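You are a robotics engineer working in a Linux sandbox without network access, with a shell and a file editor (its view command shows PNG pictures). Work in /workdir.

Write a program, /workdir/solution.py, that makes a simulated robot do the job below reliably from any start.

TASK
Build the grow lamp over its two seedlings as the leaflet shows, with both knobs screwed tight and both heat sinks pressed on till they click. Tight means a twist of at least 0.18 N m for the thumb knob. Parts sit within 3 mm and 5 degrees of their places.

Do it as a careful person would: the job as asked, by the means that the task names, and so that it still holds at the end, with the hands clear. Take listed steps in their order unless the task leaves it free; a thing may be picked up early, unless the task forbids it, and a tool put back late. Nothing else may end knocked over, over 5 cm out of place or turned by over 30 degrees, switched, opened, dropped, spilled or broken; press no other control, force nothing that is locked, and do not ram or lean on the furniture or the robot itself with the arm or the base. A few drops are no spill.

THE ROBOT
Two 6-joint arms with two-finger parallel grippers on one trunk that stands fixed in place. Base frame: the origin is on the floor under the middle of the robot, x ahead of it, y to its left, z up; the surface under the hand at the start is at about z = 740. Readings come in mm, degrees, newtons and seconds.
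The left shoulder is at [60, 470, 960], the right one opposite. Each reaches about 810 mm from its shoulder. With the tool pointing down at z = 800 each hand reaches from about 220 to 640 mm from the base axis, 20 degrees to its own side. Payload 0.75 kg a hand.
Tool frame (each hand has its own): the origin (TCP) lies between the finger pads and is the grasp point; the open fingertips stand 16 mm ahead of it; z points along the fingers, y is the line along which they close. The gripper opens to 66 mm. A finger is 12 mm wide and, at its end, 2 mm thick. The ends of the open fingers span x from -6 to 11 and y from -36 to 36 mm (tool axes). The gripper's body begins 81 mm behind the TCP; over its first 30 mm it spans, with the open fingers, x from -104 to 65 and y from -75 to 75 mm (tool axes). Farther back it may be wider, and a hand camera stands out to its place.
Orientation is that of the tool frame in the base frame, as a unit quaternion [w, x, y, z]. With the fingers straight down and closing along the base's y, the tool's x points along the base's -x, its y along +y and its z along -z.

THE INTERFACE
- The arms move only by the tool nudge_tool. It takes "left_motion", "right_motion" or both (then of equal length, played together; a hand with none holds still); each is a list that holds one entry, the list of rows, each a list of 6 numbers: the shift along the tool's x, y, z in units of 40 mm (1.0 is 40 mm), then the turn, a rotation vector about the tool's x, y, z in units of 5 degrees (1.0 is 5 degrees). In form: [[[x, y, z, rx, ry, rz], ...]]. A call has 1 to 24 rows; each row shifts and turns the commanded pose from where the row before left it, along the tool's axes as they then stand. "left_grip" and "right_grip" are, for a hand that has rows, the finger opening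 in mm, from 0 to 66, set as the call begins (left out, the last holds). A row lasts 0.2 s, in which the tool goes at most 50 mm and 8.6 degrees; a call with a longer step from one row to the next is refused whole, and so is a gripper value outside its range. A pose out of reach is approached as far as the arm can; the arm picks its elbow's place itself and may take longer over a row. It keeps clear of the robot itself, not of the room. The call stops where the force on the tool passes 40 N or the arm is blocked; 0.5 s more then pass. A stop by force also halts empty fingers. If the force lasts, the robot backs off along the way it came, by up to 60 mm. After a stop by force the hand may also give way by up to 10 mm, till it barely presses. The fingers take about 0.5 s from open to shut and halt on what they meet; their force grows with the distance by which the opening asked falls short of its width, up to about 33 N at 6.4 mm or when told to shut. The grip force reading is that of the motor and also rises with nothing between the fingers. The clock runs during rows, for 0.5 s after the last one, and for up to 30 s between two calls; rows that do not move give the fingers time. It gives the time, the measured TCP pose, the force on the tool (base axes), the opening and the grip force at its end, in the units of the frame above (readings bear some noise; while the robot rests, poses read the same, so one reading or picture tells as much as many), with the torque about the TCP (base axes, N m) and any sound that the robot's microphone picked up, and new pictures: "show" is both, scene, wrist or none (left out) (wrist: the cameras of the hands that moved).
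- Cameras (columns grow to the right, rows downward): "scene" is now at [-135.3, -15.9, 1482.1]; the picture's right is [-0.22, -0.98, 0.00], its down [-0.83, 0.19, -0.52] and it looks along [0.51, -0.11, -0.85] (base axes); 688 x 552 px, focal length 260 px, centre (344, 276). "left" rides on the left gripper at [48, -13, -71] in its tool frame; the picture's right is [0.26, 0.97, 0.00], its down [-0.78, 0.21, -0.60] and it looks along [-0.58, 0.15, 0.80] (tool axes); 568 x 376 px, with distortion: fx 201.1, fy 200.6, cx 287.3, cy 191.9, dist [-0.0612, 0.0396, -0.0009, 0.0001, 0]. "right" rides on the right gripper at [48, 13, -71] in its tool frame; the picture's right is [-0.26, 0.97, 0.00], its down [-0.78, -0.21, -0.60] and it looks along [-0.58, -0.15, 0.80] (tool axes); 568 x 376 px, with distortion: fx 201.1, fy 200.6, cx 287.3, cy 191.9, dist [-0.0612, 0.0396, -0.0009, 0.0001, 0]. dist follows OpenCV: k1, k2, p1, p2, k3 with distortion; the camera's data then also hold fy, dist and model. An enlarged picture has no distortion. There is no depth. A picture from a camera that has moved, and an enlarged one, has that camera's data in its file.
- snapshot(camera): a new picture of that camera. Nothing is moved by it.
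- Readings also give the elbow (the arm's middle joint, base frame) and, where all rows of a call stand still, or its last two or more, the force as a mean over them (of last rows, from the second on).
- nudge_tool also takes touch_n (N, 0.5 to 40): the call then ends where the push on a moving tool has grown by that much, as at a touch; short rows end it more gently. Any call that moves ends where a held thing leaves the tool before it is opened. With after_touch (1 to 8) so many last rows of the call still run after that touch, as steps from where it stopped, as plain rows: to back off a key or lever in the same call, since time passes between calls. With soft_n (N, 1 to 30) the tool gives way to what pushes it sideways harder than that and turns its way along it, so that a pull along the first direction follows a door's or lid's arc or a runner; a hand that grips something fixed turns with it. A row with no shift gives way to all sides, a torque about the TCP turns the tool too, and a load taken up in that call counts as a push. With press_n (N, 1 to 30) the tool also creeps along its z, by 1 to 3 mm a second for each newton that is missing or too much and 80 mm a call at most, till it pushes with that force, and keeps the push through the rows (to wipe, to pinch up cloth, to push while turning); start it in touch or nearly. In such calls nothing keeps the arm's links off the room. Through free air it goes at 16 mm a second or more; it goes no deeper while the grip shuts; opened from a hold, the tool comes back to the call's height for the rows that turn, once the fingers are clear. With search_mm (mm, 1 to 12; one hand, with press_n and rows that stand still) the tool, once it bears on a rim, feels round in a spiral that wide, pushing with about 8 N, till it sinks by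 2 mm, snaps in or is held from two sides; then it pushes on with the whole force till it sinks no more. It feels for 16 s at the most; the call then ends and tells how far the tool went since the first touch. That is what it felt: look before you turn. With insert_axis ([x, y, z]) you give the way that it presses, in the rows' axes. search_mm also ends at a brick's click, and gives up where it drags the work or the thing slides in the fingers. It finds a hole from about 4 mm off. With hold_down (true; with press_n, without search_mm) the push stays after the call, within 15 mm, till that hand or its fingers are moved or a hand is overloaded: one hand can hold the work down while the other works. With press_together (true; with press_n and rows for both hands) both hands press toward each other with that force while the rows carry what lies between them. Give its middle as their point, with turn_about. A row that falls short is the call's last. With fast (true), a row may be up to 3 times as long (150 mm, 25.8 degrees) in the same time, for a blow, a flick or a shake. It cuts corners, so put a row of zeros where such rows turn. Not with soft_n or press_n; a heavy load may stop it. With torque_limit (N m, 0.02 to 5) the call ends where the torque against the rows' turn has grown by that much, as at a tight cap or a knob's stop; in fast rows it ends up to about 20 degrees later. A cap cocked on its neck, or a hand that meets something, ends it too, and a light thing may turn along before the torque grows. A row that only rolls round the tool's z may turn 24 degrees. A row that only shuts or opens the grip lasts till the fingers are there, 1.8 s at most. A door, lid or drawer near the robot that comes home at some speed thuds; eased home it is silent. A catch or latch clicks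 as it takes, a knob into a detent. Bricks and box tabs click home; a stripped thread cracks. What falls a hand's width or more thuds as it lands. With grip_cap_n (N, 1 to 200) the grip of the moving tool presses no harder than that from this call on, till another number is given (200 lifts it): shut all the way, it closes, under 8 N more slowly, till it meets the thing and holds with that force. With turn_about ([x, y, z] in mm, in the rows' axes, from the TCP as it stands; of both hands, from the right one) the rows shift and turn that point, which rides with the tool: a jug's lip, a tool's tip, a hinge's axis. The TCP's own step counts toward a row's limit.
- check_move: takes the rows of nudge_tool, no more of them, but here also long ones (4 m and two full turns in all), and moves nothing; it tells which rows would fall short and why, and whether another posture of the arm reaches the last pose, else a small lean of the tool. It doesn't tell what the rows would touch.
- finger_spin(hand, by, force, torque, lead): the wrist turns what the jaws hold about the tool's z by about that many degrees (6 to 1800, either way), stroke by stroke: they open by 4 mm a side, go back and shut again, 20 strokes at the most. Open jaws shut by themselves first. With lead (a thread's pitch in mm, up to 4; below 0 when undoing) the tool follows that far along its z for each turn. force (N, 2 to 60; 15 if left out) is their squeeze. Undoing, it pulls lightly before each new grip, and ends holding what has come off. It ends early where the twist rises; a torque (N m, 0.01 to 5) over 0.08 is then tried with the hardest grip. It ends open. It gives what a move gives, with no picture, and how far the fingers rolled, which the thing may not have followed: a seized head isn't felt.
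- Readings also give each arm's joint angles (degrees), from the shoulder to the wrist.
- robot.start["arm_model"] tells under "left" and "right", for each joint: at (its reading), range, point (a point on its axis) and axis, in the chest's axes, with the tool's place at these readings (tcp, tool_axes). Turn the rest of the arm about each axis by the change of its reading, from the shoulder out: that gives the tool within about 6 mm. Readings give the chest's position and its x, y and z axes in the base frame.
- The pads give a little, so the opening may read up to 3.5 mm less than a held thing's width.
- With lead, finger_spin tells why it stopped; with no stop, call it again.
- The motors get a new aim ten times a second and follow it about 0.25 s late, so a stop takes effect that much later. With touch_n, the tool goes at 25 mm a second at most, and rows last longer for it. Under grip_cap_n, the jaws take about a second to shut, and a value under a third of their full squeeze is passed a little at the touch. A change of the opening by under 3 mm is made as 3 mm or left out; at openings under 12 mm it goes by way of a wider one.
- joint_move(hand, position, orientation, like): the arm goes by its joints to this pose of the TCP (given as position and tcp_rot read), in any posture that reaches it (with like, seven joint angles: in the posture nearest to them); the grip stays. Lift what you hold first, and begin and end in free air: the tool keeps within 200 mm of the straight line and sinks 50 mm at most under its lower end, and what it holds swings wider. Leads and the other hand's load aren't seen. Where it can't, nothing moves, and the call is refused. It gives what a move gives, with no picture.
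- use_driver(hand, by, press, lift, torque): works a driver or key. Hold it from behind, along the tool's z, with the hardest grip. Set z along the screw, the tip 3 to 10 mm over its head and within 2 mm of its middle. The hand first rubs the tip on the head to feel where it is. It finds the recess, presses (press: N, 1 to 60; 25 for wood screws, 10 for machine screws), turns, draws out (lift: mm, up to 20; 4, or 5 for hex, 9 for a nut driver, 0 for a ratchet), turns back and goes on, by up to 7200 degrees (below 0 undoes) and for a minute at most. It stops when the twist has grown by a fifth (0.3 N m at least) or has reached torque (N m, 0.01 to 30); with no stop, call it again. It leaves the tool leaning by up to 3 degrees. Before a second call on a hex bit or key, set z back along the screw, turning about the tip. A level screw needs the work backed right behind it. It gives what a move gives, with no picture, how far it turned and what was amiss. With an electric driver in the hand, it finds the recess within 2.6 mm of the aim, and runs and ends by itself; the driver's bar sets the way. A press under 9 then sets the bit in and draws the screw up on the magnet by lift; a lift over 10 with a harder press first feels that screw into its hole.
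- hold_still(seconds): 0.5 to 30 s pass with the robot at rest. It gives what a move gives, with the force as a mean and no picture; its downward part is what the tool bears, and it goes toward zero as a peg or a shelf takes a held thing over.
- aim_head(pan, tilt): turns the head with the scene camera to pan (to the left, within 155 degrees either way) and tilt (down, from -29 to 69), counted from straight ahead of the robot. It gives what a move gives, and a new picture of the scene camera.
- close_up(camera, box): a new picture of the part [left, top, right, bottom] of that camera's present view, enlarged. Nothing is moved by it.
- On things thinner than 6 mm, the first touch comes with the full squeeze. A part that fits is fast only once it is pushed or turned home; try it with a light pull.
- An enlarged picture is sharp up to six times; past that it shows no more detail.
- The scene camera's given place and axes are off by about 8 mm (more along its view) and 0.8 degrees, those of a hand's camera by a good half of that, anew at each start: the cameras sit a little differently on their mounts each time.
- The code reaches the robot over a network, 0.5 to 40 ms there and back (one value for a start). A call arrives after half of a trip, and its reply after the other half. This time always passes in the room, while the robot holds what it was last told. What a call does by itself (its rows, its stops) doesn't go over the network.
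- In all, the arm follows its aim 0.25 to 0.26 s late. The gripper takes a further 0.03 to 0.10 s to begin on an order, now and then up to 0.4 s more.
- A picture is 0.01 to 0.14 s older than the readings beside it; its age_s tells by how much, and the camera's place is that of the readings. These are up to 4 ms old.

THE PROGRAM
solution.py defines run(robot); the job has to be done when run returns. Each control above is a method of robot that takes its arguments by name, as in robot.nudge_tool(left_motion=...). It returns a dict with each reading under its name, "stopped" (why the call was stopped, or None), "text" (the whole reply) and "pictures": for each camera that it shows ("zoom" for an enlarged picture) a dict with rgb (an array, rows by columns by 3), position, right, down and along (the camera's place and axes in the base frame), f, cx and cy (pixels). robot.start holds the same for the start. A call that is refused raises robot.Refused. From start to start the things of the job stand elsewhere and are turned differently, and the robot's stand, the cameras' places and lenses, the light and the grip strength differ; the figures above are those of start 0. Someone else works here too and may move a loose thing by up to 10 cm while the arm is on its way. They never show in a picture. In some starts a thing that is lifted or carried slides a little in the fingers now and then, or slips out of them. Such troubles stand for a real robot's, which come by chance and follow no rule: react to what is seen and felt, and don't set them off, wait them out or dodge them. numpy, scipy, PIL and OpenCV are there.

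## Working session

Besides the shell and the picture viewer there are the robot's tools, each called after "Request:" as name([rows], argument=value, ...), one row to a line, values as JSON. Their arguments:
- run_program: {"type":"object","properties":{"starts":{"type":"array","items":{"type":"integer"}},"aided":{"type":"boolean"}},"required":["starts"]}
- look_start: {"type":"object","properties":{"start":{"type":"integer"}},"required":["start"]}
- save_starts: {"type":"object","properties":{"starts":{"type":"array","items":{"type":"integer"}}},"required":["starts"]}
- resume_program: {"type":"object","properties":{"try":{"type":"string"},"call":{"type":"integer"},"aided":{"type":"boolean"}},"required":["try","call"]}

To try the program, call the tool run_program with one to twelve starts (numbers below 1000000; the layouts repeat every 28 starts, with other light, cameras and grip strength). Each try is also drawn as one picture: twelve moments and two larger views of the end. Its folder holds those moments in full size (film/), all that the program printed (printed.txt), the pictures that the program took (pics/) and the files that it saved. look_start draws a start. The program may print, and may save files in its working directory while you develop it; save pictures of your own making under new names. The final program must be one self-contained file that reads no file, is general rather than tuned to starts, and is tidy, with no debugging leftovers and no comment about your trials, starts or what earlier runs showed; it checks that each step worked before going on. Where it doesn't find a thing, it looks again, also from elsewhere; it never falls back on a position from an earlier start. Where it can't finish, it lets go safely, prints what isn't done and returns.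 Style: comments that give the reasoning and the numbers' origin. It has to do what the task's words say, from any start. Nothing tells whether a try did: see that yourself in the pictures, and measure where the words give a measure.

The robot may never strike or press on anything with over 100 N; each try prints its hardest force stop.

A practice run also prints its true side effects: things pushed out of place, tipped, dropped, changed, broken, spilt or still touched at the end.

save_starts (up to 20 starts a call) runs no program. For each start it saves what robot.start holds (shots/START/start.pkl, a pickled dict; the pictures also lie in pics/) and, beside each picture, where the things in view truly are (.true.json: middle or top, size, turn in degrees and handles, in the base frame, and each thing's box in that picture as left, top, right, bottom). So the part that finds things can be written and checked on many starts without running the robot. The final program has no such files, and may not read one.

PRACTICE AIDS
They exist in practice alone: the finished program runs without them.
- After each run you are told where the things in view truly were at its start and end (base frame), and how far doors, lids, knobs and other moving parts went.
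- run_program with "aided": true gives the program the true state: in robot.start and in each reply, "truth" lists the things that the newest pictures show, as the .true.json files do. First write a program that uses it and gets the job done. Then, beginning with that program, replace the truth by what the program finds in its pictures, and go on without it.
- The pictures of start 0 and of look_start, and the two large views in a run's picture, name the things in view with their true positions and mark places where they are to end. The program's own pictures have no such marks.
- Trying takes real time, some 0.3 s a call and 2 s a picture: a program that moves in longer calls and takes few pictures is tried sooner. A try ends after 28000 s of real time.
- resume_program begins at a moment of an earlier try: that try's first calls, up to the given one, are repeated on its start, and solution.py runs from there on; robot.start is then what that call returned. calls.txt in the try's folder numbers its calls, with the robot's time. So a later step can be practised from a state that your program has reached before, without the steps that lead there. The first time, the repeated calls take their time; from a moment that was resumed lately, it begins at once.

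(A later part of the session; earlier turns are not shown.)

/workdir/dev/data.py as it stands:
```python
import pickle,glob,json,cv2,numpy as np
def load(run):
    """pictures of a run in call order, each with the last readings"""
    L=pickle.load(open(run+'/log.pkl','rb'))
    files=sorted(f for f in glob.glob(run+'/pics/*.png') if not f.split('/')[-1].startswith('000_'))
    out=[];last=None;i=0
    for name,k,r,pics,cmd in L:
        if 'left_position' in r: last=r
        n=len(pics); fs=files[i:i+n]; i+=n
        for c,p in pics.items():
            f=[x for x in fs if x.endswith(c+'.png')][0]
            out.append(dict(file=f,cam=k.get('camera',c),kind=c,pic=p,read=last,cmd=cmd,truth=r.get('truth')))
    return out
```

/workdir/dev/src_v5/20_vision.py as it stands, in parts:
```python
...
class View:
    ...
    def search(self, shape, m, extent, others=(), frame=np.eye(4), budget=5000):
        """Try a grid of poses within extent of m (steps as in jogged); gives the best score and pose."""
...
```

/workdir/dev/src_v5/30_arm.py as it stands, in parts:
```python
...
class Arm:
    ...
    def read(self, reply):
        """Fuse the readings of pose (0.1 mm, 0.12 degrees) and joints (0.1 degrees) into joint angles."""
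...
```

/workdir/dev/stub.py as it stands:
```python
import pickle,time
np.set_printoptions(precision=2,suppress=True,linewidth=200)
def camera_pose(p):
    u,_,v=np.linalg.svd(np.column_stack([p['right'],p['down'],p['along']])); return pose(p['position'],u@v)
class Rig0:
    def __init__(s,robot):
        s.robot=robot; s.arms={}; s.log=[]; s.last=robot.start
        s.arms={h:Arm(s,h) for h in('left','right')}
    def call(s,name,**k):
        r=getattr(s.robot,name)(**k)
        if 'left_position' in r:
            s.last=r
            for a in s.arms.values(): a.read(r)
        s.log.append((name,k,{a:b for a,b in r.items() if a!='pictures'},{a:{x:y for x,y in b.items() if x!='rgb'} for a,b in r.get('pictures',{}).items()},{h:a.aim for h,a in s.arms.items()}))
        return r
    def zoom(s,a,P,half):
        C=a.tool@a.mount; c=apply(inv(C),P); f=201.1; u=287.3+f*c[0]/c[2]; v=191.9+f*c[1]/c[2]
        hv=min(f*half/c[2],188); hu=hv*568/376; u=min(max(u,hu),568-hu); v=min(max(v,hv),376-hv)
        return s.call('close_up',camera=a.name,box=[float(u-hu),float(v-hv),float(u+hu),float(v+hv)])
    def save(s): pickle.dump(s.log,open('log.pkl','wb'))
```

```bash
cd /workdir; ls runs | tr '\n' ' '; echo; for s in 21 10; do echo == $s; grep -n -E "screw|piece (.*) of (19|2|3)[0-9][0-9][0-9]?|TROUBLE|let_go" runs/028_start$s/out.txt | grep -A45 -m1 screw | cut -c1-150; done
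```

```text
002_start1 004_start0 005_start0 006_start0 006_start28 007_start0 008_start0 009_start1 009_start2 010_start0 011_start0 012_start0 013_start0 014_start0 015_start0 016_start0 017_start0 018_start112 018_start113 018_start114 018_start115 018_start116 018_start117 018_start118 018_start119 018_start120 018_start121 018_start122 018_start123 019_start0 019_start2 019_start3 019_start5 020_start0 021_start0 022_start0 023_start0 023_start2 023_start3 023_start5 024_start0 024_start1 024_start4 024_start5 024_start6 024_start7 024_start8 024_start9 025_start10 025_start11 025_start12 025_start13 025_start14 025_start15 025_start16 025_start17 025_start18 025_start19 025_start20 025_start21 026_start17 026_start22 026_start23 026_start24 026_start25 026_start26 026_start27 027_start14 027_start20 027_start21 027_start27 028_start10 028_start11 028_start12 028_start13 028_start15 028_start20 028_start21 028_start27 
== 21
358: 324   511   screw L place[437 100 910] (330,0,0)
362: 328   523       piece 202 of 202 twist 0.09 T 0.05 err [-0.3 -0.1  3.1] 27.7
363: 329   526       piece 270 of 270 twist -0.01 T 0.06 err [-0.2 -1.   3.1] 27.7
366: 334   538       piece 67 of 337 twist 0.07 T 0.03 err [-0.4 -0.6 -0.1] 27.7
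402: 382   665       piece 22 of 1912 twist 0.05 T 0.05 err [-0.5  0.4  1.2] 27.7
403: 383   667       piece 45 of 1935 twist 0.05 T 0.05 err [-0.6  0.7  1.4] 27.7
404: 384   670       piece 67 of 1957 twist 0.05 T 0.05 err [ 0.1 -0.3  1.1] 27.7
405: 385   672       piece 90 of 1980 twist 0.11 T 0.08 err [ 0.1 -0.9  1.2] 27.7
406: 386   674       piece 112 of 2002 twist 0.15 T 0.07 err [-0.6 -1.   1.3] 27.7
407: 387   676       piece 135 of 2025 twist 0.05 T 0.05 err [-1.1 -0.4  1.2] 27.7
408: 388   679       piece 157 of 2047 twist 0.06 T 0.11 err [-1.7  0.2  1.2] 27.7
409: 389   681       piece 180 of 2070 twist 0.07 T 0.05 err [-1.2 -0.1  1.2] 27.7
410: 390   683       piece 202 of 2092 twist 0.15 T 0.01 err [-0.4  0.4  1.3] 27.7
411: 391   686       piece 225 of 2115 twist 0.14 T 0.08 err [0.5 0.8 1.1] 27.7
412: 392   688       piece 247 of 2137 twist 0.06 T 0.10 err [0.9 1.5 1. ] 27.7
413: 393   690       piece 270 of 2160 twist 0.07 T 0.06 err [0.5 1.9 1.2] 27.7
416: 398   701       piece 22 of 2182 twist 0.24 T 0.30 err [-0.4  0.9  1.4] 27.7
419: 403   708       piece 4 of 2186 twist 0.28 T 0.33 err [-0.8  0.2  0.4] 27.4
420: 404   710       piece 8 of 2190 twist 0.32 T 0.40 err [-0.9  0.   0.5] 27.4
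423: 409   717       piece 22 of 2213 twist 0.29 T 0.31 err [-1.8 -1.7  0.1] 27.2
426: 414   724       piece 4 of 2217 twist 0.23 T 0.34 err [-0.4 -0.2 -0.1] 27.4
427: 415   725       piece 8 of 2221 twist 0.27 T 0.39 err [-0.6 -0.6  0. ] 27.4
428: 416   727       piece 12 of 2225 twist 0.19 T 0.38 err [-0.8 -0.9  0.1] 27.4
429: 417   728       piece 16 of 2229 twist 0.32 T 0.40 err [-1.5 -0.9  0.3] 27.4
432: 422   736       piece 22 of 2251 twist 0.15 T 0.24 err [-2.5 -1.2  0.5] 27.2
433: 423   738       piece 45 of 2274 twist 0.10 T 0.10 err [-4.2 -1.9  0.8] 23.8
434: 424   740       piece 67 of 2296 twist 0.07 T 0.04 err [0.2 1.4 2.5] 16.5
436: 425   742       piece 90 of 2319 twist -0.00 T -0.01 err [0. 0. 0.] 0.0
437: 426   745       piece 112 of 2341 twist 0.05 T 0.00 err [ 0.7 -1.7  6.8] 0.0
438: 427   747       piece 135 of 2364 twist -0.01 T 0.03 err [ 0.7 -3.1  7.1] 0.0
439: 428   749       piece 157 of 2386 twist 0.05 T 0.01 err [ 1.3 -2.8 10.2] 0.0
440: 429   752       piece 180 of 2409 twist 0.06 T 0.05 err [-0.9 -3.9 10.9] 0.0
441: 430   754       piece 202 of 2431 twist 0.04 T 0.01 err [-0.4 -4.1 11.2] 0.0
442: 431   756       piece 225 of 2454 twist 0.06 T 0.05 err [-0.8 -5.3 10.6] 0.0
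443: 432   759       piece 247 of 2476 twist 0.03 T 0.01 err [-0.3 -4.1 10. ] 0.0
444: 433   761       piece 270 of 2499 twist 0.03 T -0.01 err [-0.2 -3.  10.6] 0.0
448: 441   776     let_go L knob
453: 445   780     TROUBLE the knob has come off its stud
529: 502   896   let_go R knob
553: 530   933     TROUBLE the place for the knob is not seen
564: 541   952     let_go L knob
634: 602  1060     TROUBLE the place for the knob is not seen
644: 612  1078     let_go L knob
699: 662  1156     TROUBLE the place for the knob is not seen
709: 672  1175     let_go L knob
734: 704  1210     TROUBLE the place for the knob is not seen
== 10
321: 301   467   screw L place[458  87 909] (345,0,0)
325: 305   479       piece 202 of 202 twist 0.00 T 0.04 err [ 0.1 -0.4  2.8] 27.7
326: 306   482       piece 270 of 270 twist 0.04 T 0.03 err [ 0.3 -1.8  2.7] 27.7
330: 312   495       piece 67 of 337 twist 0.06 T 0.06 err [-0.1  0.5 -0.4] 27.7
366: 360   624       piece 22 of 1912 twist 0.02 T 0.06 err [-1.2 -0.7  1.9] 27.7
367: 361   626       piece 45 of 1935 twist 0.01 T 0.05 err [-1.7  0.   2.6] 27.7
368: 362   628       piece 67 of 1957 twist -0.05 T 0.05 err [-0.9  0.3  2. ] 27.7
369: 363   631       piece 90 of 1980 twist 0.03 T 0.04 err [-0.8  0.3  2.1] 27.7
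370: 364   633       piece 112 of 2002 twist 0.02 T 0.05 err [-1.   0.5  5. ] 27.7
371: 365   636       piece 135 of 2025 twist 0.04 T 0.07 err [-0.1  0.3  1.6] 27.7
372: 366   638       piece 157 of 2047 twist -0.00 T 0.03 err [-0.3  0.   1.7] 27.7
373: 367   640       piece 180 of 2070 twist 0.03 T 0.04 err [-0.1 -0.1  1.7] 27.7
374: 368   642       piece 202 of 2092 twist 0.05 T 0.03 err [0.2 0.1 1.6] 27.7
375: 369   645       piece 225 of 2115 twist -0.01 T 0.02 err [-0.3 -0.4  1.7] 27.7
376: 370   647       piece 247 of 2137 twist 0.01 T 0.02 err [-0.9 -0.7  1.7] 27.7
377: 371   649       piece 270 of 2160 twist 0.07 T 0.13 err [-1.2 -0.7  1.6] 27.7
380: 376   660       piece 22 of 2182 twist 0.26 T 0.45 err [-0.2  1.   1.1] 27.7
383: 381   668       piece 4 of 2186 twist 0.27 T 0.42 err [-0.6 -0.1 -0.8] 27.7
384: 382   669       piece 8 of 2190 twist 0.23 T 0.35 err [-0.7 -0.  -0.8] 27.7
385: 383   670       piece 12 of 2194 twist 0.20 T 0.27 err [-0.9  0.4 -0.7] 27.7
386: 384   672       piece 16 of 2198 twist 0.22 T 0.28 err [-0.9  0.4 -0.4] 27.7
387: 385   673       piece 20 of 2202 twist 0.30 T 0.42 err [-1.1  0.7 -0.1] 27.7
390: 390   681       piece 22 of 2225 twist 0.29 T 0.42 err [-1.4 -1.1 -0.1] 27.7
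393: 395   688       piece 4 of 2229 twist 0.26 T 0.47 err [-0.1 -0.4  0.6] 27.7
394: 396   689       piece 8 of 2233 twist 0.24 T 0.30 err [-1.2  0.3  1. ] 27.7
395: 397   691       piece 12 of 2237 twist 0.24 T 0.36 err [-1.2  0.1  1.2] 27.7
396: 398   692       piece 16 of 2241 twist 0.17 T 0.31 err [-1.4 -0.1  1.4] 27.7
397: 399   693       piece 20 of 2245 twist 0.29 T 0.35 err [-1.1 -0.   1.7] 27.7
400: 404   701       piece 22 of 2267 twist 0.29 T 0.43 err [-1.5 -0.2 -0.3] 27.7
403: 409   708       piece 4 of 2271 twist 0.34 T 0.45 err [-0.4  0.7 -0.6] 27.7
405: 412   712     let_go L knob
436: 441   753   screw R place[ 438 -145  910] (75,0,0)
440: 445   765       piece 202 of 202 twist 0.07 T 0.13 err [ 0.9 -1.3  3.1] 27.7
441: 446   768       piece 270 of 270 twist 0.06 T 0.09 err [ 0.2 -0.5  2.9] 27.7
444: 451   780       piece 67 of 337 twist 0.09 T 0.04 err [ 0.8 -0.1 -0.8] 27.7
482: 503   914       piece 22 of 1912 twist 0.03 T 0.05 err [ 0.7 -1.1 -0.5] 27.7
483: 504   916       piece 45 of 1935 twist 0.07 T 0.04 err [ 0.7 -1.5 -0.3] 27.7
484: 505   919       piece 67 of 1957 twist 0.03 T 0.05 err [ 0.3 -0.9 -0.2] 27.7
485: 506   921       piece 90 of 1980 twist 0.05 T 0.05 err [-0.3 -1.  -0.1] 27.7
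486: 507   924       piece 112 of 2002 twist 0.10 T 0.10 err [-0.5 -1.1 -0.1] 27.7
487: 508   926       piece 135 of 2025 twist 0.01 T 0.05 err [-0.3 -1.7 -0.2] 27.7
488: 509   928       piece 157 of 2047 twist 0.05 T 0.06 err [-0.2 -0.9  0.1] 27.7
489: 510   930       piece 180 of 2070 twist 0.02 T 0.05 err [ 0.  -0.7  0. ] 27.7
490: 511   933       piece 202 of 2092 twist 0.03 T 0.11 err [-0.6 -0.2 -0.4] 27.7
491: 512   935       piece 225 of 2115 twist 0.01 T 0.05 err [-1.6  0.8 -0.3] 27.7
492: 513   937       piece 247 of 2137 twist 0.09 T 0.05 err [-1.5  1.5 -0. ] 27.7
```

```bash
cd /workdir; cat > dev/tw.py <<'E'
import re,sys,glob
for run in sys.argv[1:]:
  for d in sorted(glob.glob('/workdir/runs/%s*'%run)):
    try: L=open(d+'/out.txt').read().split('\n')
    except: continue
    cur=None
    for l in L:
        if ' screw ' in l:
            cur=[]; hdr=l.strip()
        m=re.search(r'piece (\d+) of (\d+) twist (\S+) T (\S+)',l)
        if m and cur is not None: cur.append((int(m[1]),int(m[2]),float(m[3]),float(m[4])))
        if cur is not None and ('let_go' in l or 'TROUBLE' in l):
            import numpy as np
            a=np.array(cur)
            if len(a):
                fr=a[(a[:,1]>300)&(a[:,1]<2050)]
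                if len(fr): print(d.split('/')[-1],hdr[11:],'free tw %.2f+-%.2f max %.2f T %.2f+-%.2f max %.2f'%(fr[:,2].mean(),fr[:,2].std(),fr[:,2].max(),fr[:,3].mean(),fr[:,3].std(),fr[:,3].max()))
                print('    ',' '.join('%s%d:%d/%d'%('|' if i and r[0]<=a[a[:,1]>2080][i-1][0] else '',r[1],100*r[2],100*r[3]) for i,r in enumerate(a[a[:,1]>2080][:26])))
            cur=None
E
python3 dev/tw.py 024 027 028
```

```text
024_start1  screw L place[448 184 909] (345,0,0) free tw 0.04+-0.03 max 0.12 T 0.05+-0.02 max 0.09
     2092:6/5 2115:3/10 2137:6/4 2160:2/11 |2182:18/30 2205:17/27 2227:20/27 |2231:14/22 2235:13/31 2239:24/37 2243:22/34 2247:20/32 2251:14/32 2255:7/25 2259:23/31 2263:25/38 2267:25/38 |2290:20/38 2312:26/32 |2316:23/31 2320:21/28 2324:20/39 2328:32/41
024_start1  screw R place[449 -55 909] (30,10,0) free tw 0.02+-0.03 max 0.12 T 0.08+-0.04 max 0.13
     2092:5/7 2115:6/7 2137:4/7 2160:8/12 |2182:21/37 |2186:21/45 2190:26/49
024_start4  screw L place[442 235 910] (345,0,0) free tw 0.06+-0.02 max 0.11 T 0.06+-0.02 max 0.11
     2092:5/5 2115:5/6 2137:5/7 2160:12/10 |2182:34/38 |2186:25/31 2190:20/31 2194:9/21 2198:15/23 2202:27/36 2206:34/37
024_start4  screw R place[458  -1 909] (75,45,0) free tw 0.04+-0.06 max 0.24 T 0.19+-0.03 max 0.25
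     
024_start5  screw L place[437  38 909] (270,5,0) free tw 0.04+-0.03 max 0.12 T 0.06+-0.03 max 0.11
     2092:8/7 2115:5/6 2137:6/7 2160:5/6 |2182:21/36 |2186:24/35 2190:22/31 2194:18/32 2198:17/28 2202:28/36 2206:28/44 2210:31/42
024_start5  screw R place[ 430 -196  910] (60,0,0) free tw 0.06+-0.04 max 0.15 T 0.05+-0.02 max 0.09
     2092:5/5 2115:10/9 2137:14/3 2160:9/8 |2182:19/21 2205:28/36 |2209:24/19 2213:22/32 2217:30/33
024_start6  screw L place[458 228 909] (345,0,0) free tw 0.07+-0.03 max 0.13 T 0.06+-0.03 max 0.10
     2092:5/6 2115:9/5 2137:3/7 2160:9/8 |2182:21/30 2205:19/31 2227:22/27 |2231:28/40 2235:28/45 2239:25/39 2243:23/43 2247:16/31 2251:20/30 2255:26/36 2259:23/44 2263:24/43 2267:25/40 |2290:18/26 2312:22/28 2335:16/28 2357:20/30 2380:24/34 2402:19/30 2425:20/28 2447:21/34 2470:22/33
024_start6  screw L place[434  -7 909] (345,30,0) free tw 0.09+-0.05 max 0.17 T 0.13+-0.04 max 0.23
     2092:2/0 2115:8/4 2137:7/15 2160:22/22 |2182:28/47 |2186:12/37 2190:15/27 2194:9/15 2198:16/38 2202:25/45 2206:33/44
024_start7  screw L place[442  93 911] (60,0,0) free tw 0.06+-0.03 max 0.10 T 0.05+-0.02 max 0.10
     2092:5/2 2115:4/8 2137:9/6 2160:7/14 |2182:30/38 |2186:23/33 2190:19/26 2194:22/20 2198:20/28 2202:28/31 2206:27/32 2210:27/38 2214:21/28 2218:18/21 2222:24/28 |2245:28/38 |2249:31/42
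024_start7  screw R place[ 435 -141  910] (150,0,0) free tw 0.04+-0.05 max 0.16 T 0.05+-0.02 max 0.10
     2092:1/5 2115:-4/5 2137:1/4 2160:14/17 |2182:17/24 2205:20/27 |2209:16/23 2213:24/30 2217:28/37
024_start8  screw L place[454 137 909] (345,0,0) free tw 0.04+-0.03 max 0.12 T 0.05+-0.02 max 0.08
     2092:5/4 2115:6/5 2137:7/7 2160:6/12 |2182:26/36 |2186:25/26 2190:23/27 2194:24/21 2198:18/26 2202:31/38
024_start8  screw R place[450 -99 910] (150,5,0) free tw 0.06+-0.04 max 0.14 T 0.06+-0.03 max 0.12
     2092:6/6 2115:9/10 2137:5/9 2160:12/21 |2182:12/18 2205:32/38 |2209:24/23 2213:19/23 2217:27/28 2221:28/27 2225:25/27 2229:23/19 2233:23/26 2237:21/23 2241:24/38 2245:34/46
027_start14  screw L place[499 239 911] (345,0,0) free tw 0.04+-0.03 max 0.10 T 0.06+-0.03 max 0.11
     2092:8/9 2115:-2/0 2137:4/5 2160:4/12 |2182:23/34 |2186:19/35 2190:27/40 2194:16/33 2198:23/31 2202:20/25 2206:13/22 2210:17/31 2214:26/38 2218:22/33 2222:20/28 |2245:15/27 2267:-1/3 2290:0/-3 2312:5/7 2335:5/1 2357:6/4 2380:3/7 2402:9/3 2425:4/12 2447:6/5 2470:10/11
027_start14  screw R place[505   7 907] (90,35,0) free tw 0.16+-0.07 max 0.32 T 0.06+-0.03 max 0.12
     2092:16/19 2115:30/9 |2119:8/24 2123:5/22 2127:11/14 2131:14/22 2135:6/19 2139:8/16 2143:10/18 2147:1/14 2151:15/12 2155:19/7 |2177:13/32 2200:27/31 |2204:16/44 2208:8/42 2212:10/43 2216:22/51 2220:26/56 2224:12/45 2228:26/30 2232:13/19 2236:16/36 2240:21/30 |2262:20/40 2285:36/38
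027_start21  screw L place[437 100 909] (330,0,0) free tw 0.07+-0.03 max 0.12 T 0.05+-0.02 max 0.09
     2092:4/7 2115:6/8 2137:10/6 2160:11/10 |2182:21/25 |2186:19/28 2190:22/27 2194:26/38 2198:28/46 2202:39/45 2225:19/34 2247:24/35 |2251:21/33 2255:25/38 2259:23/31 2263:13/23 2267:21/30 2271:23/36 2275:30/43 2279:37/47
027_start21  screw R place[ 423 -135  908] (150,0,0) free tw 0.04+-0.03 max 0.10 T 0.06+-0.02 max 0.10
     2092:10/5 2115:4/2 2137:4/8 2160:6/12 |2182:28/42 |2186:28/34 2209:13/24 2231:20/23 |2235:30/37 2258:18/33 2280:18/16 2303:26/33 |2307:23/43 2311:18/38 2315:17/31 2319:22/28 2323:28/41
028_start10  screw L place[458  87 909] (345,0,0) free tw 0.03+-0.03 max 0.09 T 0.05+-0.02 max 0.10
     2092:5/3 2115:-1/2 2137:1/2 2160:7/13 |2182:26/45 |2186:27/42 2190:23/35 2194:20/27 2198:22/28 2202:30/42 2225:28/42 |2229:26/47 2233:24/30 2237:24/36 2241:17/31 2245:28/35 2267:28/43 |2271:34/45
028_start10  screw R place[ 438 -145  910] (75,0,0) free tw 0.05+-0.03 max 0.11 T 0.06+-0.02 max 0.10
     2092:3/11 2115:1/5 2137:9/5 2160:9/12 |2182:35/45 |2186:35/51 2209:31/36 |2213:32/35 2235:26/34 |2239:34/39 2262:28/32 |2266:28/37 2270:27/40 2274:21/32 2278:27/26 2282:24/34 2286:28/43 2290:28/37 2294:25/30 2298:28/40 2302:15/20 |2324:21/31 2347:17/21 2369:13/12 2392:0/-2 2414:2/6
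028_start11  screw L place[434  96 911] (60,0,0) free tw 0.04+-0.03 max 0.09 T 0.06+-0.02 max 0.10
     2092:9/8 2115:7/4 2137:7/7 2160:7/15 |2182:25/33 |2186:26/41 2190:26/33 2194:31/36 2217:30/34 |2221:31/42 2243:22/24 |2247:26/35 2251:37/42
028_start11  screw R place[ 451 -138  910] (150,0,0) free tw 0.05+-0.04 max 0.13 T 0.05+-0.02 max 0.09
     2092:2/7 2115:4/4 2137:2/5 2160:9/18 |2182:30/37 |2186:30/33 2209:28/41 |2213:30/44 2235:23/41 |2239:25/41 2243:22/34 2247:18/34 2251:25/39 2255:30/41
028_start15  screw L place[457 133 910] (330,0,0) free tw 0.05+-0.04 max 0.13 T 0.05+-0.02 max 0.11
     2092:4/8 2115:4/3 2137:2/5 2160:16/13 |2182:28/37 |2186:23/34 2190:26/30 2194:15/31 2198:27/35 2202:27/40 2206:31/39 |2229:32/46 |2233:26/34 2237:21/32 2241:13/28 2245:20/37 2249:27/43 2253:28/49 2257:18/32 2261:17/30 2265:9/20 2269:21/31 |2291:17/34 2314:15/27 2336:17/23 2359:19/33
028_start15  screw R place[ 433 -101  908] (75,0,0) free tw 0.06+-0.04 max 0.11 T 0.05+-0.03 max 0.10
     2092:2/5 2115:10/5 2137:6/2 2160:11/10 |2182:33/36 |2186:23/30 2190:24/28 2194:23/34 2198:31/47 2221:18/31 2243:13/20 2266:2/2 2288:0/-1 2311:2/-2 2333:2/3 2356:-2/0 2378:0/5 2401:7/9 2423:9/9 2446:3/2 2468:5/4 |2491:14/23 2513:12/26 2536:5/7 2558:0/0 2581:-2/5
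028_start21  screw L place[437 100 910] (330,0,0) free tw 0.05+-0.03 max 0.15 T 0.06+-0.02 max 0.11
     2092:15/1 2115:14/8 2137:6/10 2160:7/6 |2182:24/30 |2186:28/33 2190:32/40 2213:28/31 |2217:23/34 2221:27/39 2225:19/38 2229:32/40 2251:15/24 2274:10/10 2296:7/4 2319:0/-1 2341:5/0 2364:-1/3 2386:5/1 2409:6/5 2431:4/1 2454:6/5 2476:3/1 2499:3/-1
028_start27  screw L place[559  65 908] (255,25,0) free tw 0.03+-0.05 max 0.11 T 0.07+-0.03 max 0.12
     2092:5/8 2115:8/11 |2137:5/6 2160:13/10 |2182:15/26 2205:21/25 |2209:20/39 2213:28/43 2235:4/21 2258:12/23 |2280:8/14 2303:8/19 |2325:9/25 2348:19/30 |2370:25/23 |2374:20/22 2378:16/28 2382:16/31 2386:25/34 2390:24/42 2394:17/31 2398:12/28 2402:10/30 2406:19/25 2410:22/31 |2433:20/36
028_start27  screw R place[ 553 -173  910] (60,10,0) free tw 0.04+-0.03 max 0.12 T 0.08+-0.02 max 0.13
     2092:9/4 2115:9/11 2137:10/11 2160:10/15 |2182:11/23 2205:24/32 |2209:16/27 2213:12/24 2217:11/31 2221:23/33 2225:20/34 2229:21/35 2233:18/27 2237:6/14 2241:16/24 2245:23/32 |2267:18/28 2290:17/24 2312:14/32 2335:17/36 |2357:23/30 |2361:26/40 2365:21/27 2369:15/20 2373:17/28 2377:21/41
```

```bash
cd /workdir; cat dev/slides.py; python3 dev/slides.py 023 024 027 028 2>&1 | cut -c1-220 | head -70
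```

```text
import re,sys,glob
# slides: large corrections of sight_load
for f in sorted(sum([glob.glob('/workdir/runs/%s_start*/out.txt'%r) for r in sys.argv[1:]],[])):
    L=open(f).read().split('\n'); held=None; out=[]; n=0
    for l in L:
        m=re.match(r' *(\d+) +(\d+) +put . \w+',l)
        p=re.match(r' *(\d+) +(\d+) +pick . ([a-z ]+)\[',l)
        if p: kind=p[3]; t0=int(p[2])
        if m: held=kind; n+=1
        if re.search(r'let_go|screw|recover',l): held=None
        q=re.match(r' *(\d+) +(\d+) +fit#\d+ ([a-z ]+) ([\d.]+) .* d \[(.*)\]',l)
        if q and q[3]==held and float(q[4])>.6:
            d=[float(x) for x in q[5].split()]
            if abs(d[2])>3.2 or abs(d[0])>4.5 or abs(d[4])>4: out.append('%s@%s(x%.0f z%.0f r%.0f)'%(held,q[1],d[0],d[2],d[4]))
        if 'left the tool' in l: out.append('DROP %s'%kind)
    print(f.split('/')[3],n,' '.join(out)[:400])
023_start0 18 
023_start2 18 bar@315(x0 z-3 r5) light module@751(x-1 z-4 r-0)
023_start3 16 DROP bar bar@209(x0 z0 r5)
023_start5 21 pot@99(x-2 z-5 r0)
024_start0 17 saucer@56(x0 z-4 r-1) bar@226(x-0 z-1 r-5) knob@303(x0 z-6 r0) knob@338(x6 z-1 r1) knob@350(x-0 z-0 r11) DROP knob knob@484(x-0 z-4 r-0) knob@709(x-0 z-3 r0)
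024_start1 15 
024_start4 15 bar@244(x-2 z-1 r-8)
024_start5 17 
024_start6 16 DROP saucer
024_start7 16 bar@250(x0 z0 r5)
024_start8 17 
024_start9 3 
027_start14 17 bar@231(x-1 z-0 r-6) bar@262(x-1 z-0 r-6) DROP knob knob@511(x-0 z-0 r-7)
027_start20 7 post@106(x1 z-3 r-0)
027_start21 19 knob@624(x0 z-1 r-5) knob@629(x0 z-0 r-8) knob@634(x0 z0 r8) knob@634(x0 z-0 r9)
027_start27 19 
028_start10 11 DROP knob
028_start11 20 bar@305(x-0 z-0 r-7) bar@339(x-1 z-0 r-8) bar@390(x0 z-0 r-7) bar@497(x-0 z-0 r-8)
028_start12 3 saucer@57(x0 z-5 r-0) saucer@65(x-0 z-5 r-0) DROP pot
028_start13 5 
028_start15 11 bar@259(x-2 z-2 r-5) bar@343(x1 z-5 r0) bar@361(x-2 z-0 r-7) DROP knob knob@630(x-0 z-4 r-1) DROP knob DROP knob
028_start20 7 
028_start21 20 DROP knob
028_start27 19 
```

```bash
cd /workdir; cat dev/show.py; cat dev/base.py | head -60; cat dev/ld.py; cat dev/f1.py
```

```text
# show.py run i j k... : overlays of fits
exec(open('/workdir/dev/base.py').read()); exec(src('15'))
KINDS={k.name:k for k in (BASE,SAUCER,BAR,POST,POT,SHADE,MODULE,KNOB,SINK,HOLDER)}
def rundir(r): return sorted(glob.glob(ROOT+'runs/%s*'%r))[0]
def fits(run): return pickle.load(open(rundir(run)+'/fits.pkl','rb'))
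def view_of(d):
    v=View(dict(rgb=cv2.imdecode(d['png'],1),f=d['f'],cx=d['middle'][0]+.5,cy=d['middle'][1]+.5),d['camera']); v.blocked=cv2.imdecode(d['blocked'],0); v.tool=d['tool']; return v
def others_of(d): return [(KINDS[k].shape,m) for k,m in d['others']]
def picture(d,m=None,label='',crop=False):
    im=draw(view_of(d),[(KINDS[d['kind']].shape,d['result'][0] if m is None else m)],2,.6,others_of(d),crop); cv2.putText(im,label,(5,30),0,1,(0,0,255),2); return im
def grid_sheet(ims,cols=3,w=500,name='a'):
    h=w*376//568; S=np.zeros((-(-len(ims)//cols)*h,cols*w,3),np.uint8)
    for i,im in enumerate(ims):
        s=min(w/im.shape[1],h/im.shape[0]); im=cv2.resize(im,None,fx=s,fy=s,interpolation=cv2.INTER_AREA)[:h,:w]; S[i//cols*h:i//cols*h+im.shape[0],i%cols*w:i%cols*w+im.shape[1]]=im
    cv2.imwrite(ROOT+'pics/%s.png'%name,S)
if __name__=='__main__':
    F=fits(sys.argv[1]); I=list(map(int,sys.argv[2:])); ims=[picture(F[i],label='%d %.2f'%(i,F[i]['result'][1])) for i in I]
    grid_sheet(ims,*((2,720) if len(I)<=4 else (3,500)))
import sys,pickle,glob,json,os
ROOT='/workdir/'
def src(*names):
    return ''.join(open(f).read() for n in names for f in sorted(glob.glob(ROOT+'src/%s*.py'%n)))
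exec(src('00','10','20','30')); exec(open(ROOT+'dev/stub.py').read())
import data
from scipy.spatial import cKDTree
class Fake:
    def __init__(s,n=0): s.start=pickle.load(open(ROOT+'shots/%d/start.pkl'%n,'rb'))
def truth(n): return json.load(open(ROOT+'shots/%d/pics/000_scene.true.json'%n))['things']
def rig0():
    g=Rig0(Fake(0)); R,L=g.arms['right'],g.arms['left']
    R.zero=np.array([-0.62,0.08,-0.17,1.75,0.34,-0.05]); L.zero=np.array([-0.15,0.39,-0.33,0.51,-0.34,-2.33])
    R.mount=R.mount@pose((3.85,2.17,1.84),(.1,.58,.01)); L.mount=L.mount@pose((0,0,0))
    R.mount=pose((3.85,2.17,1.84),(.1,.58,.01))@R.nominal_mount; L.mount=pose((-3.12,1.02,-3.02),(-.12,.02,.07))@L.nominal_mount
    return g
def views_of(run):
    g=rig0(); out={}
    for d in data.load(ROOT+'runs/'+run):
        if d['kind']!='zoom' or d['cam']=='scene': continue
        for a in g.arms.values(): a.read(d['read'])
        a=g.arms[d['cam']]; p=dict(d['pic'],rgb=cv2.imread(d['file'])[...,::-1].copy())
        v=View(p,a.tool@a.mount); v.tools={h:b.tool for h,b in g.arms.items()}; v.cam=d['cam']; v.gaps={h:b.gap for h,b in g.arms.items()}
        out[int(d['file'].split('/')[-1][:3])]=v
    return out
def draw(v,items,k=2,gamma=0.6,others=(),crop=True):
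    im=(255*(v.rgb[...,::-1]/255.)**gamma).astype(np.uint8); im[v.blocked>0]=im[v.blocked>0]*.7+(0,0,50)
    im=cv2.resize(im,None,fx=k,fy=k,interpolation=cv2.INTER_CUBIC); U=[]
    for shape,m in items:
        e,uv,n=v.outline(shape,m,others); U.append(uv)
        for p,h in zip(uv,e.hue): cv2.circle(im,tuple(np.round(((p+.5)*k-.5)*16).astype(int)),16,(0,255,0) if h.any() else (0,255,255),-1,cv2.LINE_AA,4)
    U=np.vstack(U)
    if crop and len(U):
        a=np.maximum((U.min(0)-15)*k,0).astype(int); b=((U.max(0)+15)*k).astype(int); im=im[a[1]:b[1],a[0]:b[0]]
    return im
def sheet(ims,name='a',cols=3,cell=460):
    rows=-(-len(ims)//cols); S=np.zeros((rows*cell,cols*cell,3),np.uint8)
    for i,im in enumerate(ims):
        s=cell/max(im.shape[:2]); im=cv2.resize(im,None,fx=s,fy=s,interpolation=cv2.INTER_AREA if s<1 else cv2.INTER_CUBIC)[:cell,:cell]
        S[i//cols*cell:i//cols*cell+im.shape[0],i%cols*cell:i%cols*cell+im.shape[1]]=im
    cv2.imwrite(ROOT+'pics/%s.png'%name,S)
def fit_dims(make,D,obs,free,spans=(1.5,1,.7,.5,.4,.4),prior=1.0):
    """obs: list of [view,pose,freedom]; refines dims D[k] for k in free and the poses"""
    D0=dict(D)
    for sp in spans:
        S=make(D); Sd=[make({**D,k:D[k]+.03}) for k in free]; n=len(free); N=n+6*len(obs)
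        A=np.zeros((N,N)); b=np.zeros(N)
        for i,k in enumerate(free): A[i,i]+=1/prior**2; b[i]-=(D[k]-D0[k])/prior**2
        for j,o in enumerate(obs):
            v,m,fr=o[:3]; e,uv,nm=v.outline(S,m); span=max(2,sp*v.scale(m[:3,3])); off,st=v.find_edges(e,uv,nm,span); eye=apply(inv(m),v.camera[:3,3])
            J=np.zeros((len(uv),N))
            for i,s in enumerate(Sd):
                q=s.edges(eye).at; d,ix=cKDTree(q).query(e.at); J[:,i]=np.where(d<.1,((v.pixels(apply(m,q[ix]))-uv)*nm).sum(1)/.03,0)
            for i,d in enumerate(.01*np.eye(6)): J[:,n+6*j+i]=((v.pixels(apply(m@pose(d[:3],d[3:]),e.at))-uv)*nm).sum(1)/.01
            w=edge_weights(e,off,st,2*span)/(.5*span)**2
            A+=J.T@(w[:,None]*J); b+=J.T@(w*off); s=slice(n+6*j,n+6*j+6); A[s,s]+=np.diag(1/np.square(fr,dtype=float))
        x=np.linalg.solve(A,b)
        for i,k in enumerate(free): D[k]+=x[i]
        for j,o in enumerate(obs): o[1]=o[1]@pose(x[n+6*j:n+6*j+3],x[n+6*j+3:n+6*j+6])
    sd=np.sqrt(np.diag(inv(A)))
import sys,pickle,glob,zlib,json,time
ROOT='/workdir/'
exec(''.join(open(f).read() for f in sorted(glob.glob(ROOT+'src/*.py'))))
np.set_printoptions(precision=1,suppress=True,linewidth=200)
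KINDS={k.name:k for k in (BASE,SAUCER,BAR,POST,POT,SHADE,MODULE,KNOB,SINK,HOLDER)}
def load(path):
    s=pickle.loads(zlib.decompress(open(ROOT+'runs/'+path,'rb').read()))
    g=Builder.__new__(Builder); g.robot=None; g.__dict__.update(s['rig']); g.things=[]; g.arms=[]
    for d in s['things']:
        t=Thing.__new__(Thing); t.__dict__.update(d); t.kind=KINDS[d['kind']]; g.things.append(t)
    for d in s['arms']:
        a=Arm.__new__(Arm); a.__dict__.update(d); a.rig=g; a.load=None; g.arms.append(a)
    g.base=g.all(BASE)[0]; g.active=g.arms[0]; return g
def mapimg(g,name='a',pts=None):
    t=g.ground().tops; im=np.dstack([g.clutter-TABLE,t-TABLE,60*g.table]).clip(0,255).astype(np.uint8)*1
    im=cv2.convertScaleAbs(im,alpha=1.6)
    if pts is not None: im[tuple(cells_of(pts).T)]=(0,255,255)
    cv2.imwrite(ROOT+'pics/%s.png'%name,cv2.resize(im[::-1,::-1][40:,80:-80],None,fx=2,fy=2,interpolation=cv2.INTER_NEAREST))
def outlook(path):
    d=pickle.load(open(ROOT+'runs/'+path,'rb'))
    v=View(dict(rgb=cv2.imdecode(d['rgb'],1),f=d['f'],cx=d['middle'][0]+.5,cy=d['middle'][1]+.5),d['camera']); v.blocked=cv2.imdecode(d['blocked'],0)
    return Outlook(v),[Thing(KINDS[k],m) for k,m,*_ in d['things']]
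NAMES={'lamp base':BASE,'pot saucer':SAUCER,'lamp bar':BAR,'square post':POST,'seedling pot':POT,'lamp shade':SHADE,'light module':MODULE,'thumb knob':KNOB,'heat sink':SINK,'post holder':HOLDER}
def truth(n):
    T=json.load(open(ROOT+'shots/%d/pics/000_scene.true.json'%(n%28)))['things']
    T=[Thing(NAMES[t['name']],upright((*t['centre'][:2],t['foot_top_z'][0]),t['yaw'])) for t in T if t['name'] in NAMES]
    P=[t for t in T if t.kind is POST]
    if len(P)==2 and not any(t.kind is HOLDER for t in T):
        d=P[1].at-P[0].at; T.append(Thing(HOLDER,upright((*(P[0].at+d/2)[:2],TABLE),np.degrees(np.arctan2(d[1],d[0]))-90)))
    return T
def view_of(path):
    d=pickle.load(open(ROOT+'runs/'+path,'rb'))
    v=View(dict(rgb=cv2.imdecode(d['rgb'],1),f=d['f'],cx=d['middle'][0]+.5,cy=d['middle'][1]+.5),d['camera']); v.blocked=cv2.imdecode(d['blocked'],0); return v
def head_views():
    """start number -> a function giving the raw head view"""
    r={}
    for f in sorted(glob.glob(ROOT+'runs/02[0-5]_start*/stock_1.pkl')+glob.glob(ROOT+'runs/019_start*/stock_1.pkl')): r[int(f.split('start')[1].split('/')[0])]=lambda f=f:view_of(f[len(ROOT)+5:])
    for f in sorted(glob.glob(ROOT+'runs/*_start*/first.pkl')): r[int(f.split('start')[1].split('/')[0])]=lambda f=f:view_of(f[len(ROOT)+5:])
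    def old(f):
        pics=pickle.load(open(f,'rb'))['pics']
        for p in pics: p['rgb']=cv2.imdecode(p['rgb'],1)
        F=1100.; pics=[p for p in pics if p['f']>600 and norm(np.array(p['position'])-pics[0]['position'])<1]
        low=np.min([-F/p['f']*np.array([p['cx'],p['cy']]) for p in pics],0); high=np.max([F/p['f']*(np.array(p['rgb'].shape[1::-1])-[p['cx'],p['cy']]) for p in pics],0)
        rgb=np.zeros((*np.ceil(high-low).astype(int)[::-1],3),np.uint8)
        for p in pics:
            k=F/p['f']; o=-low-.5-k*(np.array([p['cx'],p['cy']])-.5)
            cv2.warpAffine(p['rgb'],np.array([[k,0,o[0]],[0,k,o[1]]]),rgb.shape[1::-1],rgb,borderMode=cv2.BORDER_TRANSPARENT)
        return View(dict(pics[0],rgb=rgb,f=F,cx=-low[0],cy=-low[1]),camera_pose(pics[0]))
    for f in sorted(glob.glob(ROOT+'runs/018_start*/survey.pkl')): r[int(f.split('start')[1].split('/')[0])]=lambda f=f:old(f)
    return r
def bare_rig():
    g=Builder.__new__(Builder); g.arms=[]; g.things=[]; return g
"""Kinematic dry run of the whole job: python3 f1.py [-v] layouts..."""
import sys,pickle,glob,json,time,traceback
ROOT='/workdir/'
exec(''.join(open(f).read() for f in sorted(glob.glob(ROOT+'src/*.py'))))
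np.set_printoptions(precision=1,suppress=True,linewidth=200)
NAMES={'lamp base':BASE,'pot saucer':SAUCER,'lamp bar':BAR,'square post':POST,'seedling pot':POT,'lamp shade':SHADE,'light module':MODULE,'thumb knob':KNOB,'heat sink':SINK,'post holder':HOLDER}
class Fake:
    def __init__(s,n): s.start=pickle.load(open(ROOT+'shots/%d/start.pkl'%n,'rb'))
class S: calls=0; rows=0; out=''; turned=0; ends={}; worst=99; rng=None
def follow(a,path,pace=30.,learn=.6,**o):
    rows=a.paced(path,pace) if pace else path; S.calls+=-(-len(rows)//24); S.rows+=len(rows); who=sys._getframe(1).f_code.co_name
    sl=min(a.slack(a.true_pose(q)) for q in rows)
    if sl<-5 and who!='press': S.out+=' [slack %.0f %s]'%(sl,sys._getframe(2).f_code.co_name)
    y=yaw_of(a.tool); q0=a.q; a.plan=np.array(rows[-1]); a.q=a.plan.copy()
    if who=='stroke' and not learn:
        S.turned+=(y-yaw_of(a.tool))%360
        if S.turned>2160: a.q[5]-=a.sign*2
    if who=='press': a.q=q0; a.rig.snapped=True
    if a.load: a.load.pose=a.tool@a.hold
    a.aim=a.chain(a.q)[2]
def grip(a,opening,force=200,rows=1):
    a.opening=float(opening); a.gap=opening or S.kind.width-1; S.calls+=1; S.rows+=4; return a.gap
Arm.follow=follow; Arm.grip=grip
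class G(Builder):
    def call(s,*a,**k): pass
    def sight(s,arm,t,**k):
        if not t.measured and S.noise: t.pose=upright(t.at+S.rng.normal(0,1,3)*(2,2,0),yaw_of(t.pose)+S.rng.normal(0,2 if t.kind.radius>40 else 8))
        t.measured=True; return True
    def sight_load(s,arm): pass
    def sight_mark(s,arm,place,mark,kind,earlier=()):
        view=s.masked(View(arm.lens,arm.tool@arm.mount),arm,arm.tool); focus=place.focus(mark)
        e=view.outline(mark.kind.shape,mark.pose,s.others(mark))[0]; w=e.weight[norm(apply(mark.pose,e.at)-focus,axis=1)<kind.surround].sum()
        if w<14: S.out+='(w%d)'%w
        return view if w>8 else None
    def tap(s,arm,place,tool):
        h=Builder.tap(s,arm,place,tool); return h if not arm.load.kind.thread else 10 if norm((tool@arm.hold-place.pose)[:2,3])>3 else 6.5
    def sits(s,arm,t,place): t.pose=shifted(t.pose,(0,0,place.pose[2,3]-t.at[2])); return True
    def survey(s,near):
        for a in s.arms: s.park(a)
    def forget(s,t):
        if t.kind is KNOB: Builder.forget(s,t)
    def press(s,*a):
        S.out+=' press:%s%d'%(s.best_grip(FINS,a[0].pose,s.ground(a[0]))[1].name[0],s.best_grip(FINS,a[0].pose,s.ground(a[0]))[2][1]); return Builder.press(s,*a)
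    def drags(s,*a):
        for o in Builder.drags(s,*a): S.ends[id(o[2])]=o; yield o
    def drag(s,bar,arm,tools):
        m=S.ends[id(tools)][3]; S.out+=' drag:%s%d'%(arm.name[0],10*len(tools)-20); p=bar.pose; Builder.drag(s,bar,arm,tools); bar.pose=m; bar.measured=False
    def screw(s,arm,place,grip):
        S.turned=0; n=S.calls; r=Builder.screw(s,arm,place,grip); S.out+='/%d'%(S.calls-n); return r
    def pick(s,arm,t,grip):
        S.kind=t.kind; S.out+=' %s:%s%d'%(t.kind.name.split()[-1][:3],arm.name[0],grip[1])+('@%d'%grip[2] if grip[2] else '')
        r=Builder.pick(s,arm,t,grip); S.out+='' if r else '?'; return r
    def put(s,arm,place,grip):
        S.out+='' if place.carrier else '>'; Builder.put(s,arm,place,grip)
    def route(s,arm,goal):
        try: return Builder.route(s,arm,goal)
        except Trouble: S.fail=(s,arm,goal); pickle.dump((arm.name,arm.q,goal),open('/tmp/route.pkl','wb')); raise
    def recover(s): raise RuntimeError
def world(n,seed=0):
    g=G(Fake(n)); T=json.load(open(ROOT+'shots/%d/pics/000_scene.true.json'%n))['things']; S.rng=np.random.default_rng(seed+n); S.noise=seed>0
    g.things=[Thing(NAMES[t['name']],upright((*t['centre'][:2],t['foot_top_z'][0]),t['yaw'])) for t in T if t['name'] in NAMES]
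    if not g.all(HOLDER):
        P=g.all(POST); d=P[1].at-P[0].at; g.things.append(Thing(HOLDER,upright((*(P[0].at+d/2)[:2],TABLE),np.degrees(np.arctan2(d[1],d[0]))-90)))
    g.base=B=g.all(BASE)[0]; B.fitted=True; g.clutter,g.table=pickle.load(open(ROOT+'dev/clutter28.pkl','rb'))[n]
    if S.noise:
        for a in g.arms: a.zero=S.rng.normal(0,1,6)*(.5,.4,.4,1.5,1,1.5)
    return g
if __name__=='__main__':
  seed=int(sys.argv[1])
  for n in map(int,sys.argv[2:]):
    g=world(n,seed); S.calls=S.rows=0; S.out='%2d'%n; t0=time.time()
    if g.missing(): S.out+=' MISSING %s'%[k.name for k in g.missing()]
    try:
        for a in g.arms: g.park(a)
        g.build(); g.withdraw()
    except RuntimeError: S.out+=' XXX'
    except Exception as e: S.out+=' XXX '+(str(e) if isinstance(e,Trouble) else traceback.format_exc())
    print(S.out,'| %d calls %d rows %.0fs'%(S.calls,S.rows,time.time()-t0),flush=True)
```

```bash
cd /workdir; for s in 028_start11 028_start27 028_start10; do echo == $s; grep -E "fit#[0-9]+ knob|screw|pick . knob" runs/$s/out.txt | cut -c1-130 | head -24; done; python3 dev/show.py 028_start20 59 60 61 62
```

```text
== 028_start11
 163   277     pick R knob[612   5 740] (30,45,0)
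 167   292       fit#65 knob 0.86 [610.29   4.66 740.58] yaw 7.9 tilt 0.2 d [-1.4 -0.5  0.6 -0.  -0.2 -1.2]
 174   304       fit#66 knob 0.81 [337.86 180.32 765.51] yaw 27.0 tilt 0.3 d [ 0.2 -0.3 -0.2  0.1  0.1 -2.6]
 183   313       fit#67 knob 0.85 [342.88 181.97 741.83] yaw 31.7 tilt 0.6 d [ 0.   0.2  0.3 -0.   0.   2.6]
 596   834   pick L knob[343 182 742] (330,0,0)
 599   843     fit#170 knob 0.88 [342.81 181.33 741.65] yaw 31.9 tilt 0.4 d [-0.4 -0.5 -0.2  0.1  0.2  0.2]
 607   856     fit#171 knob 0.81 [420.38 131.06 939.73] yaw 96.0 tilt 0.3 d [-0.2  0.7 -0.1  0.1 -0.2  0.1]
 616   864       fit#173 knob 0.80 [431.5   96.25 919.47] yaw 96.4 tilt 0.9 d [ 0.  -0.   0.   0.1 -0.1  0.1]
 618   866     fit#174 knob 0.83 [432.15  96.63 934.41] yaw 96.8 tilt 1.0 d [-0.  0.  0.  0.  0. -0.]
 626   876       fit#175 knob 0.82 [433.66  95.45 917.01] yaw 96.3 tilt 0.2 d [ 0.  -0.   0.1 -0.1  0.2  0.1]
 626   876   screw L place[434  96 911] (60,0,0)
 741  1128   pick R knob[ 600 -294  740] (30,0,0)
 744  1138     fit#176 knob 0.87 [ 596.87 -294.11  740.04] yaw -11.3 tilt 0.2 d [-3.3 -0.8  0.  -0.1  0.2  0.4]
 752  1152     fit#177 knob 0.81 [ 427.08 -125.43  938.23] yaw 123.6 tilt 0.2 d [ 0.1 -0.3 -0.2 -0.  -0.2 -0.3]
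 761  1162       fit#179 knob 0.83 [ 448.69 -141.04  918.59] yaw 123.9 tilt 0.5 d [ 0.  -0.   0.   0.  -0.  -0.1]
 763  1163     fit#180 knob 0.83 [ 447.89 -141.29  930.55] yaw 123.6 tilt 0.5 d [-0.  0. -0. -0. -0.  0.]
 771  1173       fit#181 knob 0.82 [ 450.86 -137.03  916.04] yaw 123.7 tilt 0.4 d [ 0.  -0.   0.  -0.1 -0.7 -0.2]
 771  1173   screw R place[ 451 -138  910] (150,0,0)
== 028_start27
 183   296     pick R knob[ 502 -223  740] (30,0,0)
 185   303       fit#66 knob 0.89 [ 502.27 -222.6   740.55] yaw -20.1 tilt 0.1 d [-0.3  0.4  0.5 -0.   0.1 -1.2]
 192   314       fit#67 knob 0.84 [380.64  -0.84 765.68] yaw 28.4 tilt 0.3 d [ 0.  -1.1  0.1 -0.2 -0.  -0.2]
 201   324       fit#68 knob 0.86 [384.36   3.88 740.14] yaw 25.7 tilt 0.3 d [ 0.7 -0.  -4.6 -0.3  0.7 -2.9]
 309   480   pick L knob[384   4 740] (270,25,0)
 312   492     fit#87 knob 0.85 [382.79   2.46 741.42] yaw 25.7 tilt 0.3 d [-2.  -0.6  1.3  0.  -0.  -0. ]
 321   505     fit#88 knob 0.81 [596.13 102.52 938.17] yaw 73.0 tilt 0.1 d [ 1.6  2.3  0.   0.2  0.3 -0.6]
 333   518       fit#90 knob 0.81 [563.83  69.71 917.9 ] yaw 73.2 tilt 1.6 d [ 0.  -0.   0.   0.1 -0.  -0.4]
 335   520     fit#91 knob 0.82 [564.37  70.13 933.31] yaw 74.3 tilt 1.7 d [-0.  -0.  -0.  -0.  -0.2  1.3]
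 344   530       fit#92 knob 0.80 [560.74  63.42 915.44] yaw 73.4 tilt 0.6 d [ 0.1 -0.  -0.1 -0.  -1.4  0.2]
 344   530   screw L place[559  65 908] (255,25,0)
 657  1086   pick R knob[ 478 -365  740] (30,10,0)
 660  1094     fit#93 knob 0.85 [ 478.48 -363.9   740.8 ] yaw -17.4 tilt 0.1 d [-0.2  0.7  0.8  0.   0.1 -2. ]
 668  1107     fit#94 knob 0.82 [ 544.23 -141.22  938.42] yaw 27.8 tilt 0.2 d [ 0.3 -1.1  0.1  0.2  0.  -0.2]
 675  1114       fit#96 knob 0.83 [ 549.33 -169.61  918.71] yaw 28.4 tilt 0.5 d [ 0.  0.  0.  0. -0. -0.]
 677  1115     fit#97 knob 0.84 [ 548.86 -169.43  930.71] yaw 27.8 tilt 0.4 d [-0.  0. -0.  0. -0. -0.]
 685  1124       fit#98 knob 0.83 [ 554.02 -172.54  916.04] yaw 28.2 tilt 0.6 d [ 0.  -0.   0.1 -0.2 -1.3 -0.1]
 685  1124   screw R place[ 553 -173  910] (60,10,0)
== 028_start10
 252   393   pick R knob[ 497 -249  740] (75,0,0)
 254   400     fit#75 knob 0.85 [ 497.07 -248.75  740.76] yaw -11.0 tilt 0.2 d [-0.3  0.5  0.8 -0.2  0.1  0.1]
 263   415     fit#76 knob 0.87 [283.6    1.03 766.94] yaw 0.1 tilt 0.1 d [-0.5  0.7 -0.  -0.2  0.1 -0.2]
 272   423     fit#77 knob 0.85 [280.22  -0.11 740.01] yaw 0.4 tilt 0.3 d [-1.   0.  -0.  -0.3  0.5  0.2]
 272   423   pick L knob[280   0 740] (300,0,0)
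 275   435     fit#78 knob 0.89 [280.7    1.22 740.5 ] yaw 0.4 tilt 0.1 d [ 0.5  1.3  0.5  0.3 -0.  -0. ]
 283   449     fit#79 knob 0.73 [440.93 120.71 941.94] yaw 129.9 tilt 0.8 d [-0.7 -0.5  0.6 -0.1 -0.6 -0.3]
 293   460       fit#81 knob 0.76 [454.33  89.19 919.68] yaw 130.8 tilt 0.2 d [ 0.   0.   0.1 -0.1  0.1  0.4]
 295   461     fit#82 knob 0.74 [453.05  89.28 930.16] yaw 130.8 tilt 0.3 d [-0.  -0.   0.   0.1 -0.  -0.3]
 301   467       fit#83 knob 0.78 [458.68  88.14 916.86] yaw 130.3 tilt 0.5 d [ 0.1 -0.  -0.1 -0.5 -0.3 -0.1]
 301   467   screw L place[458  87 909] (345,0,0)
 415   715   pick R knob[ 350 -221  740] (15,0,0)
 418   724     fit#84 knob 0.89 [ 349.96 -221.03  740.46] yaw -21.6 tilt 0.2 d [ 0.3  0.   0.5  0.1  0.2 -1.2]
 426   738     fit#85 knob 0.70 [ 422.07 -114.18  937.52] yaw 143.7 tilt 0.6 d [0.1 0.8 0.1 0.1 0.1 0.8]
 434   746       fit#87 knob 0.81 [ 437.01 -150.77  918.83] yaw 143.0 tilt 0.5 d [ 0.  -0.   0.  -0.  -0.   0.1]
 436   748     fit#88 knob 0.77 [ 436.7  -151.62  931.32] yaw 142.9 tilt 0.4 d [-0.  0. -0.  0.  0. -0.]
 441   753       fit#89 knob 0.79 [ 438.4  -145.71  916.19] yaw 143.1 tilt 0.1 d [-0.  -0.   0.  -0.2  0.3  0. ]
 441   753   screw R place[ 438 -145  910] (75,0,0)
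 591  1067     fit#90 knob 0.19 [ 452.88 -152.65  907.28] yaw 104.2 tilt 0.4 d [ -8.3 -13.9  -1.5   0.4  -0.   13.1]
 606  1084       fit#91 knob 0.26 [ 228.77 -213.81  740.  ] yaw 14.9 tilt 0.0 d [-11.2  -6.3   0.   -0.    0.   14.9]
 606  1084       fit#92 knob 0.19 [ 230.21 -184.88  740.  ] yaw -3.7 tilt 0.0 d [-9.8  0.1 -0.  -0.   0.  -3.7]
 606  1084       fit#93 knob 0.33 [ 227.39 -137.17  740.  ] yaw 16.9 tilt 0.0 d [-12.6   7.8   0.    0.   -0.   16.9]
 606  1084       fit#94 knob 0.42 [ 228.77 -237.66  740.  ] yaw -17.3 tilt 0.0 d [-13.7 -10.2  -0.    0.    0.  -17.3]
 610  1094       fit#95 knob 0.53 [ 897.95 -290.6   740.  ] yaw 10.7 tilt 0.0 d [-12.1  11.9   0.   -0.    0.   10.7]
```

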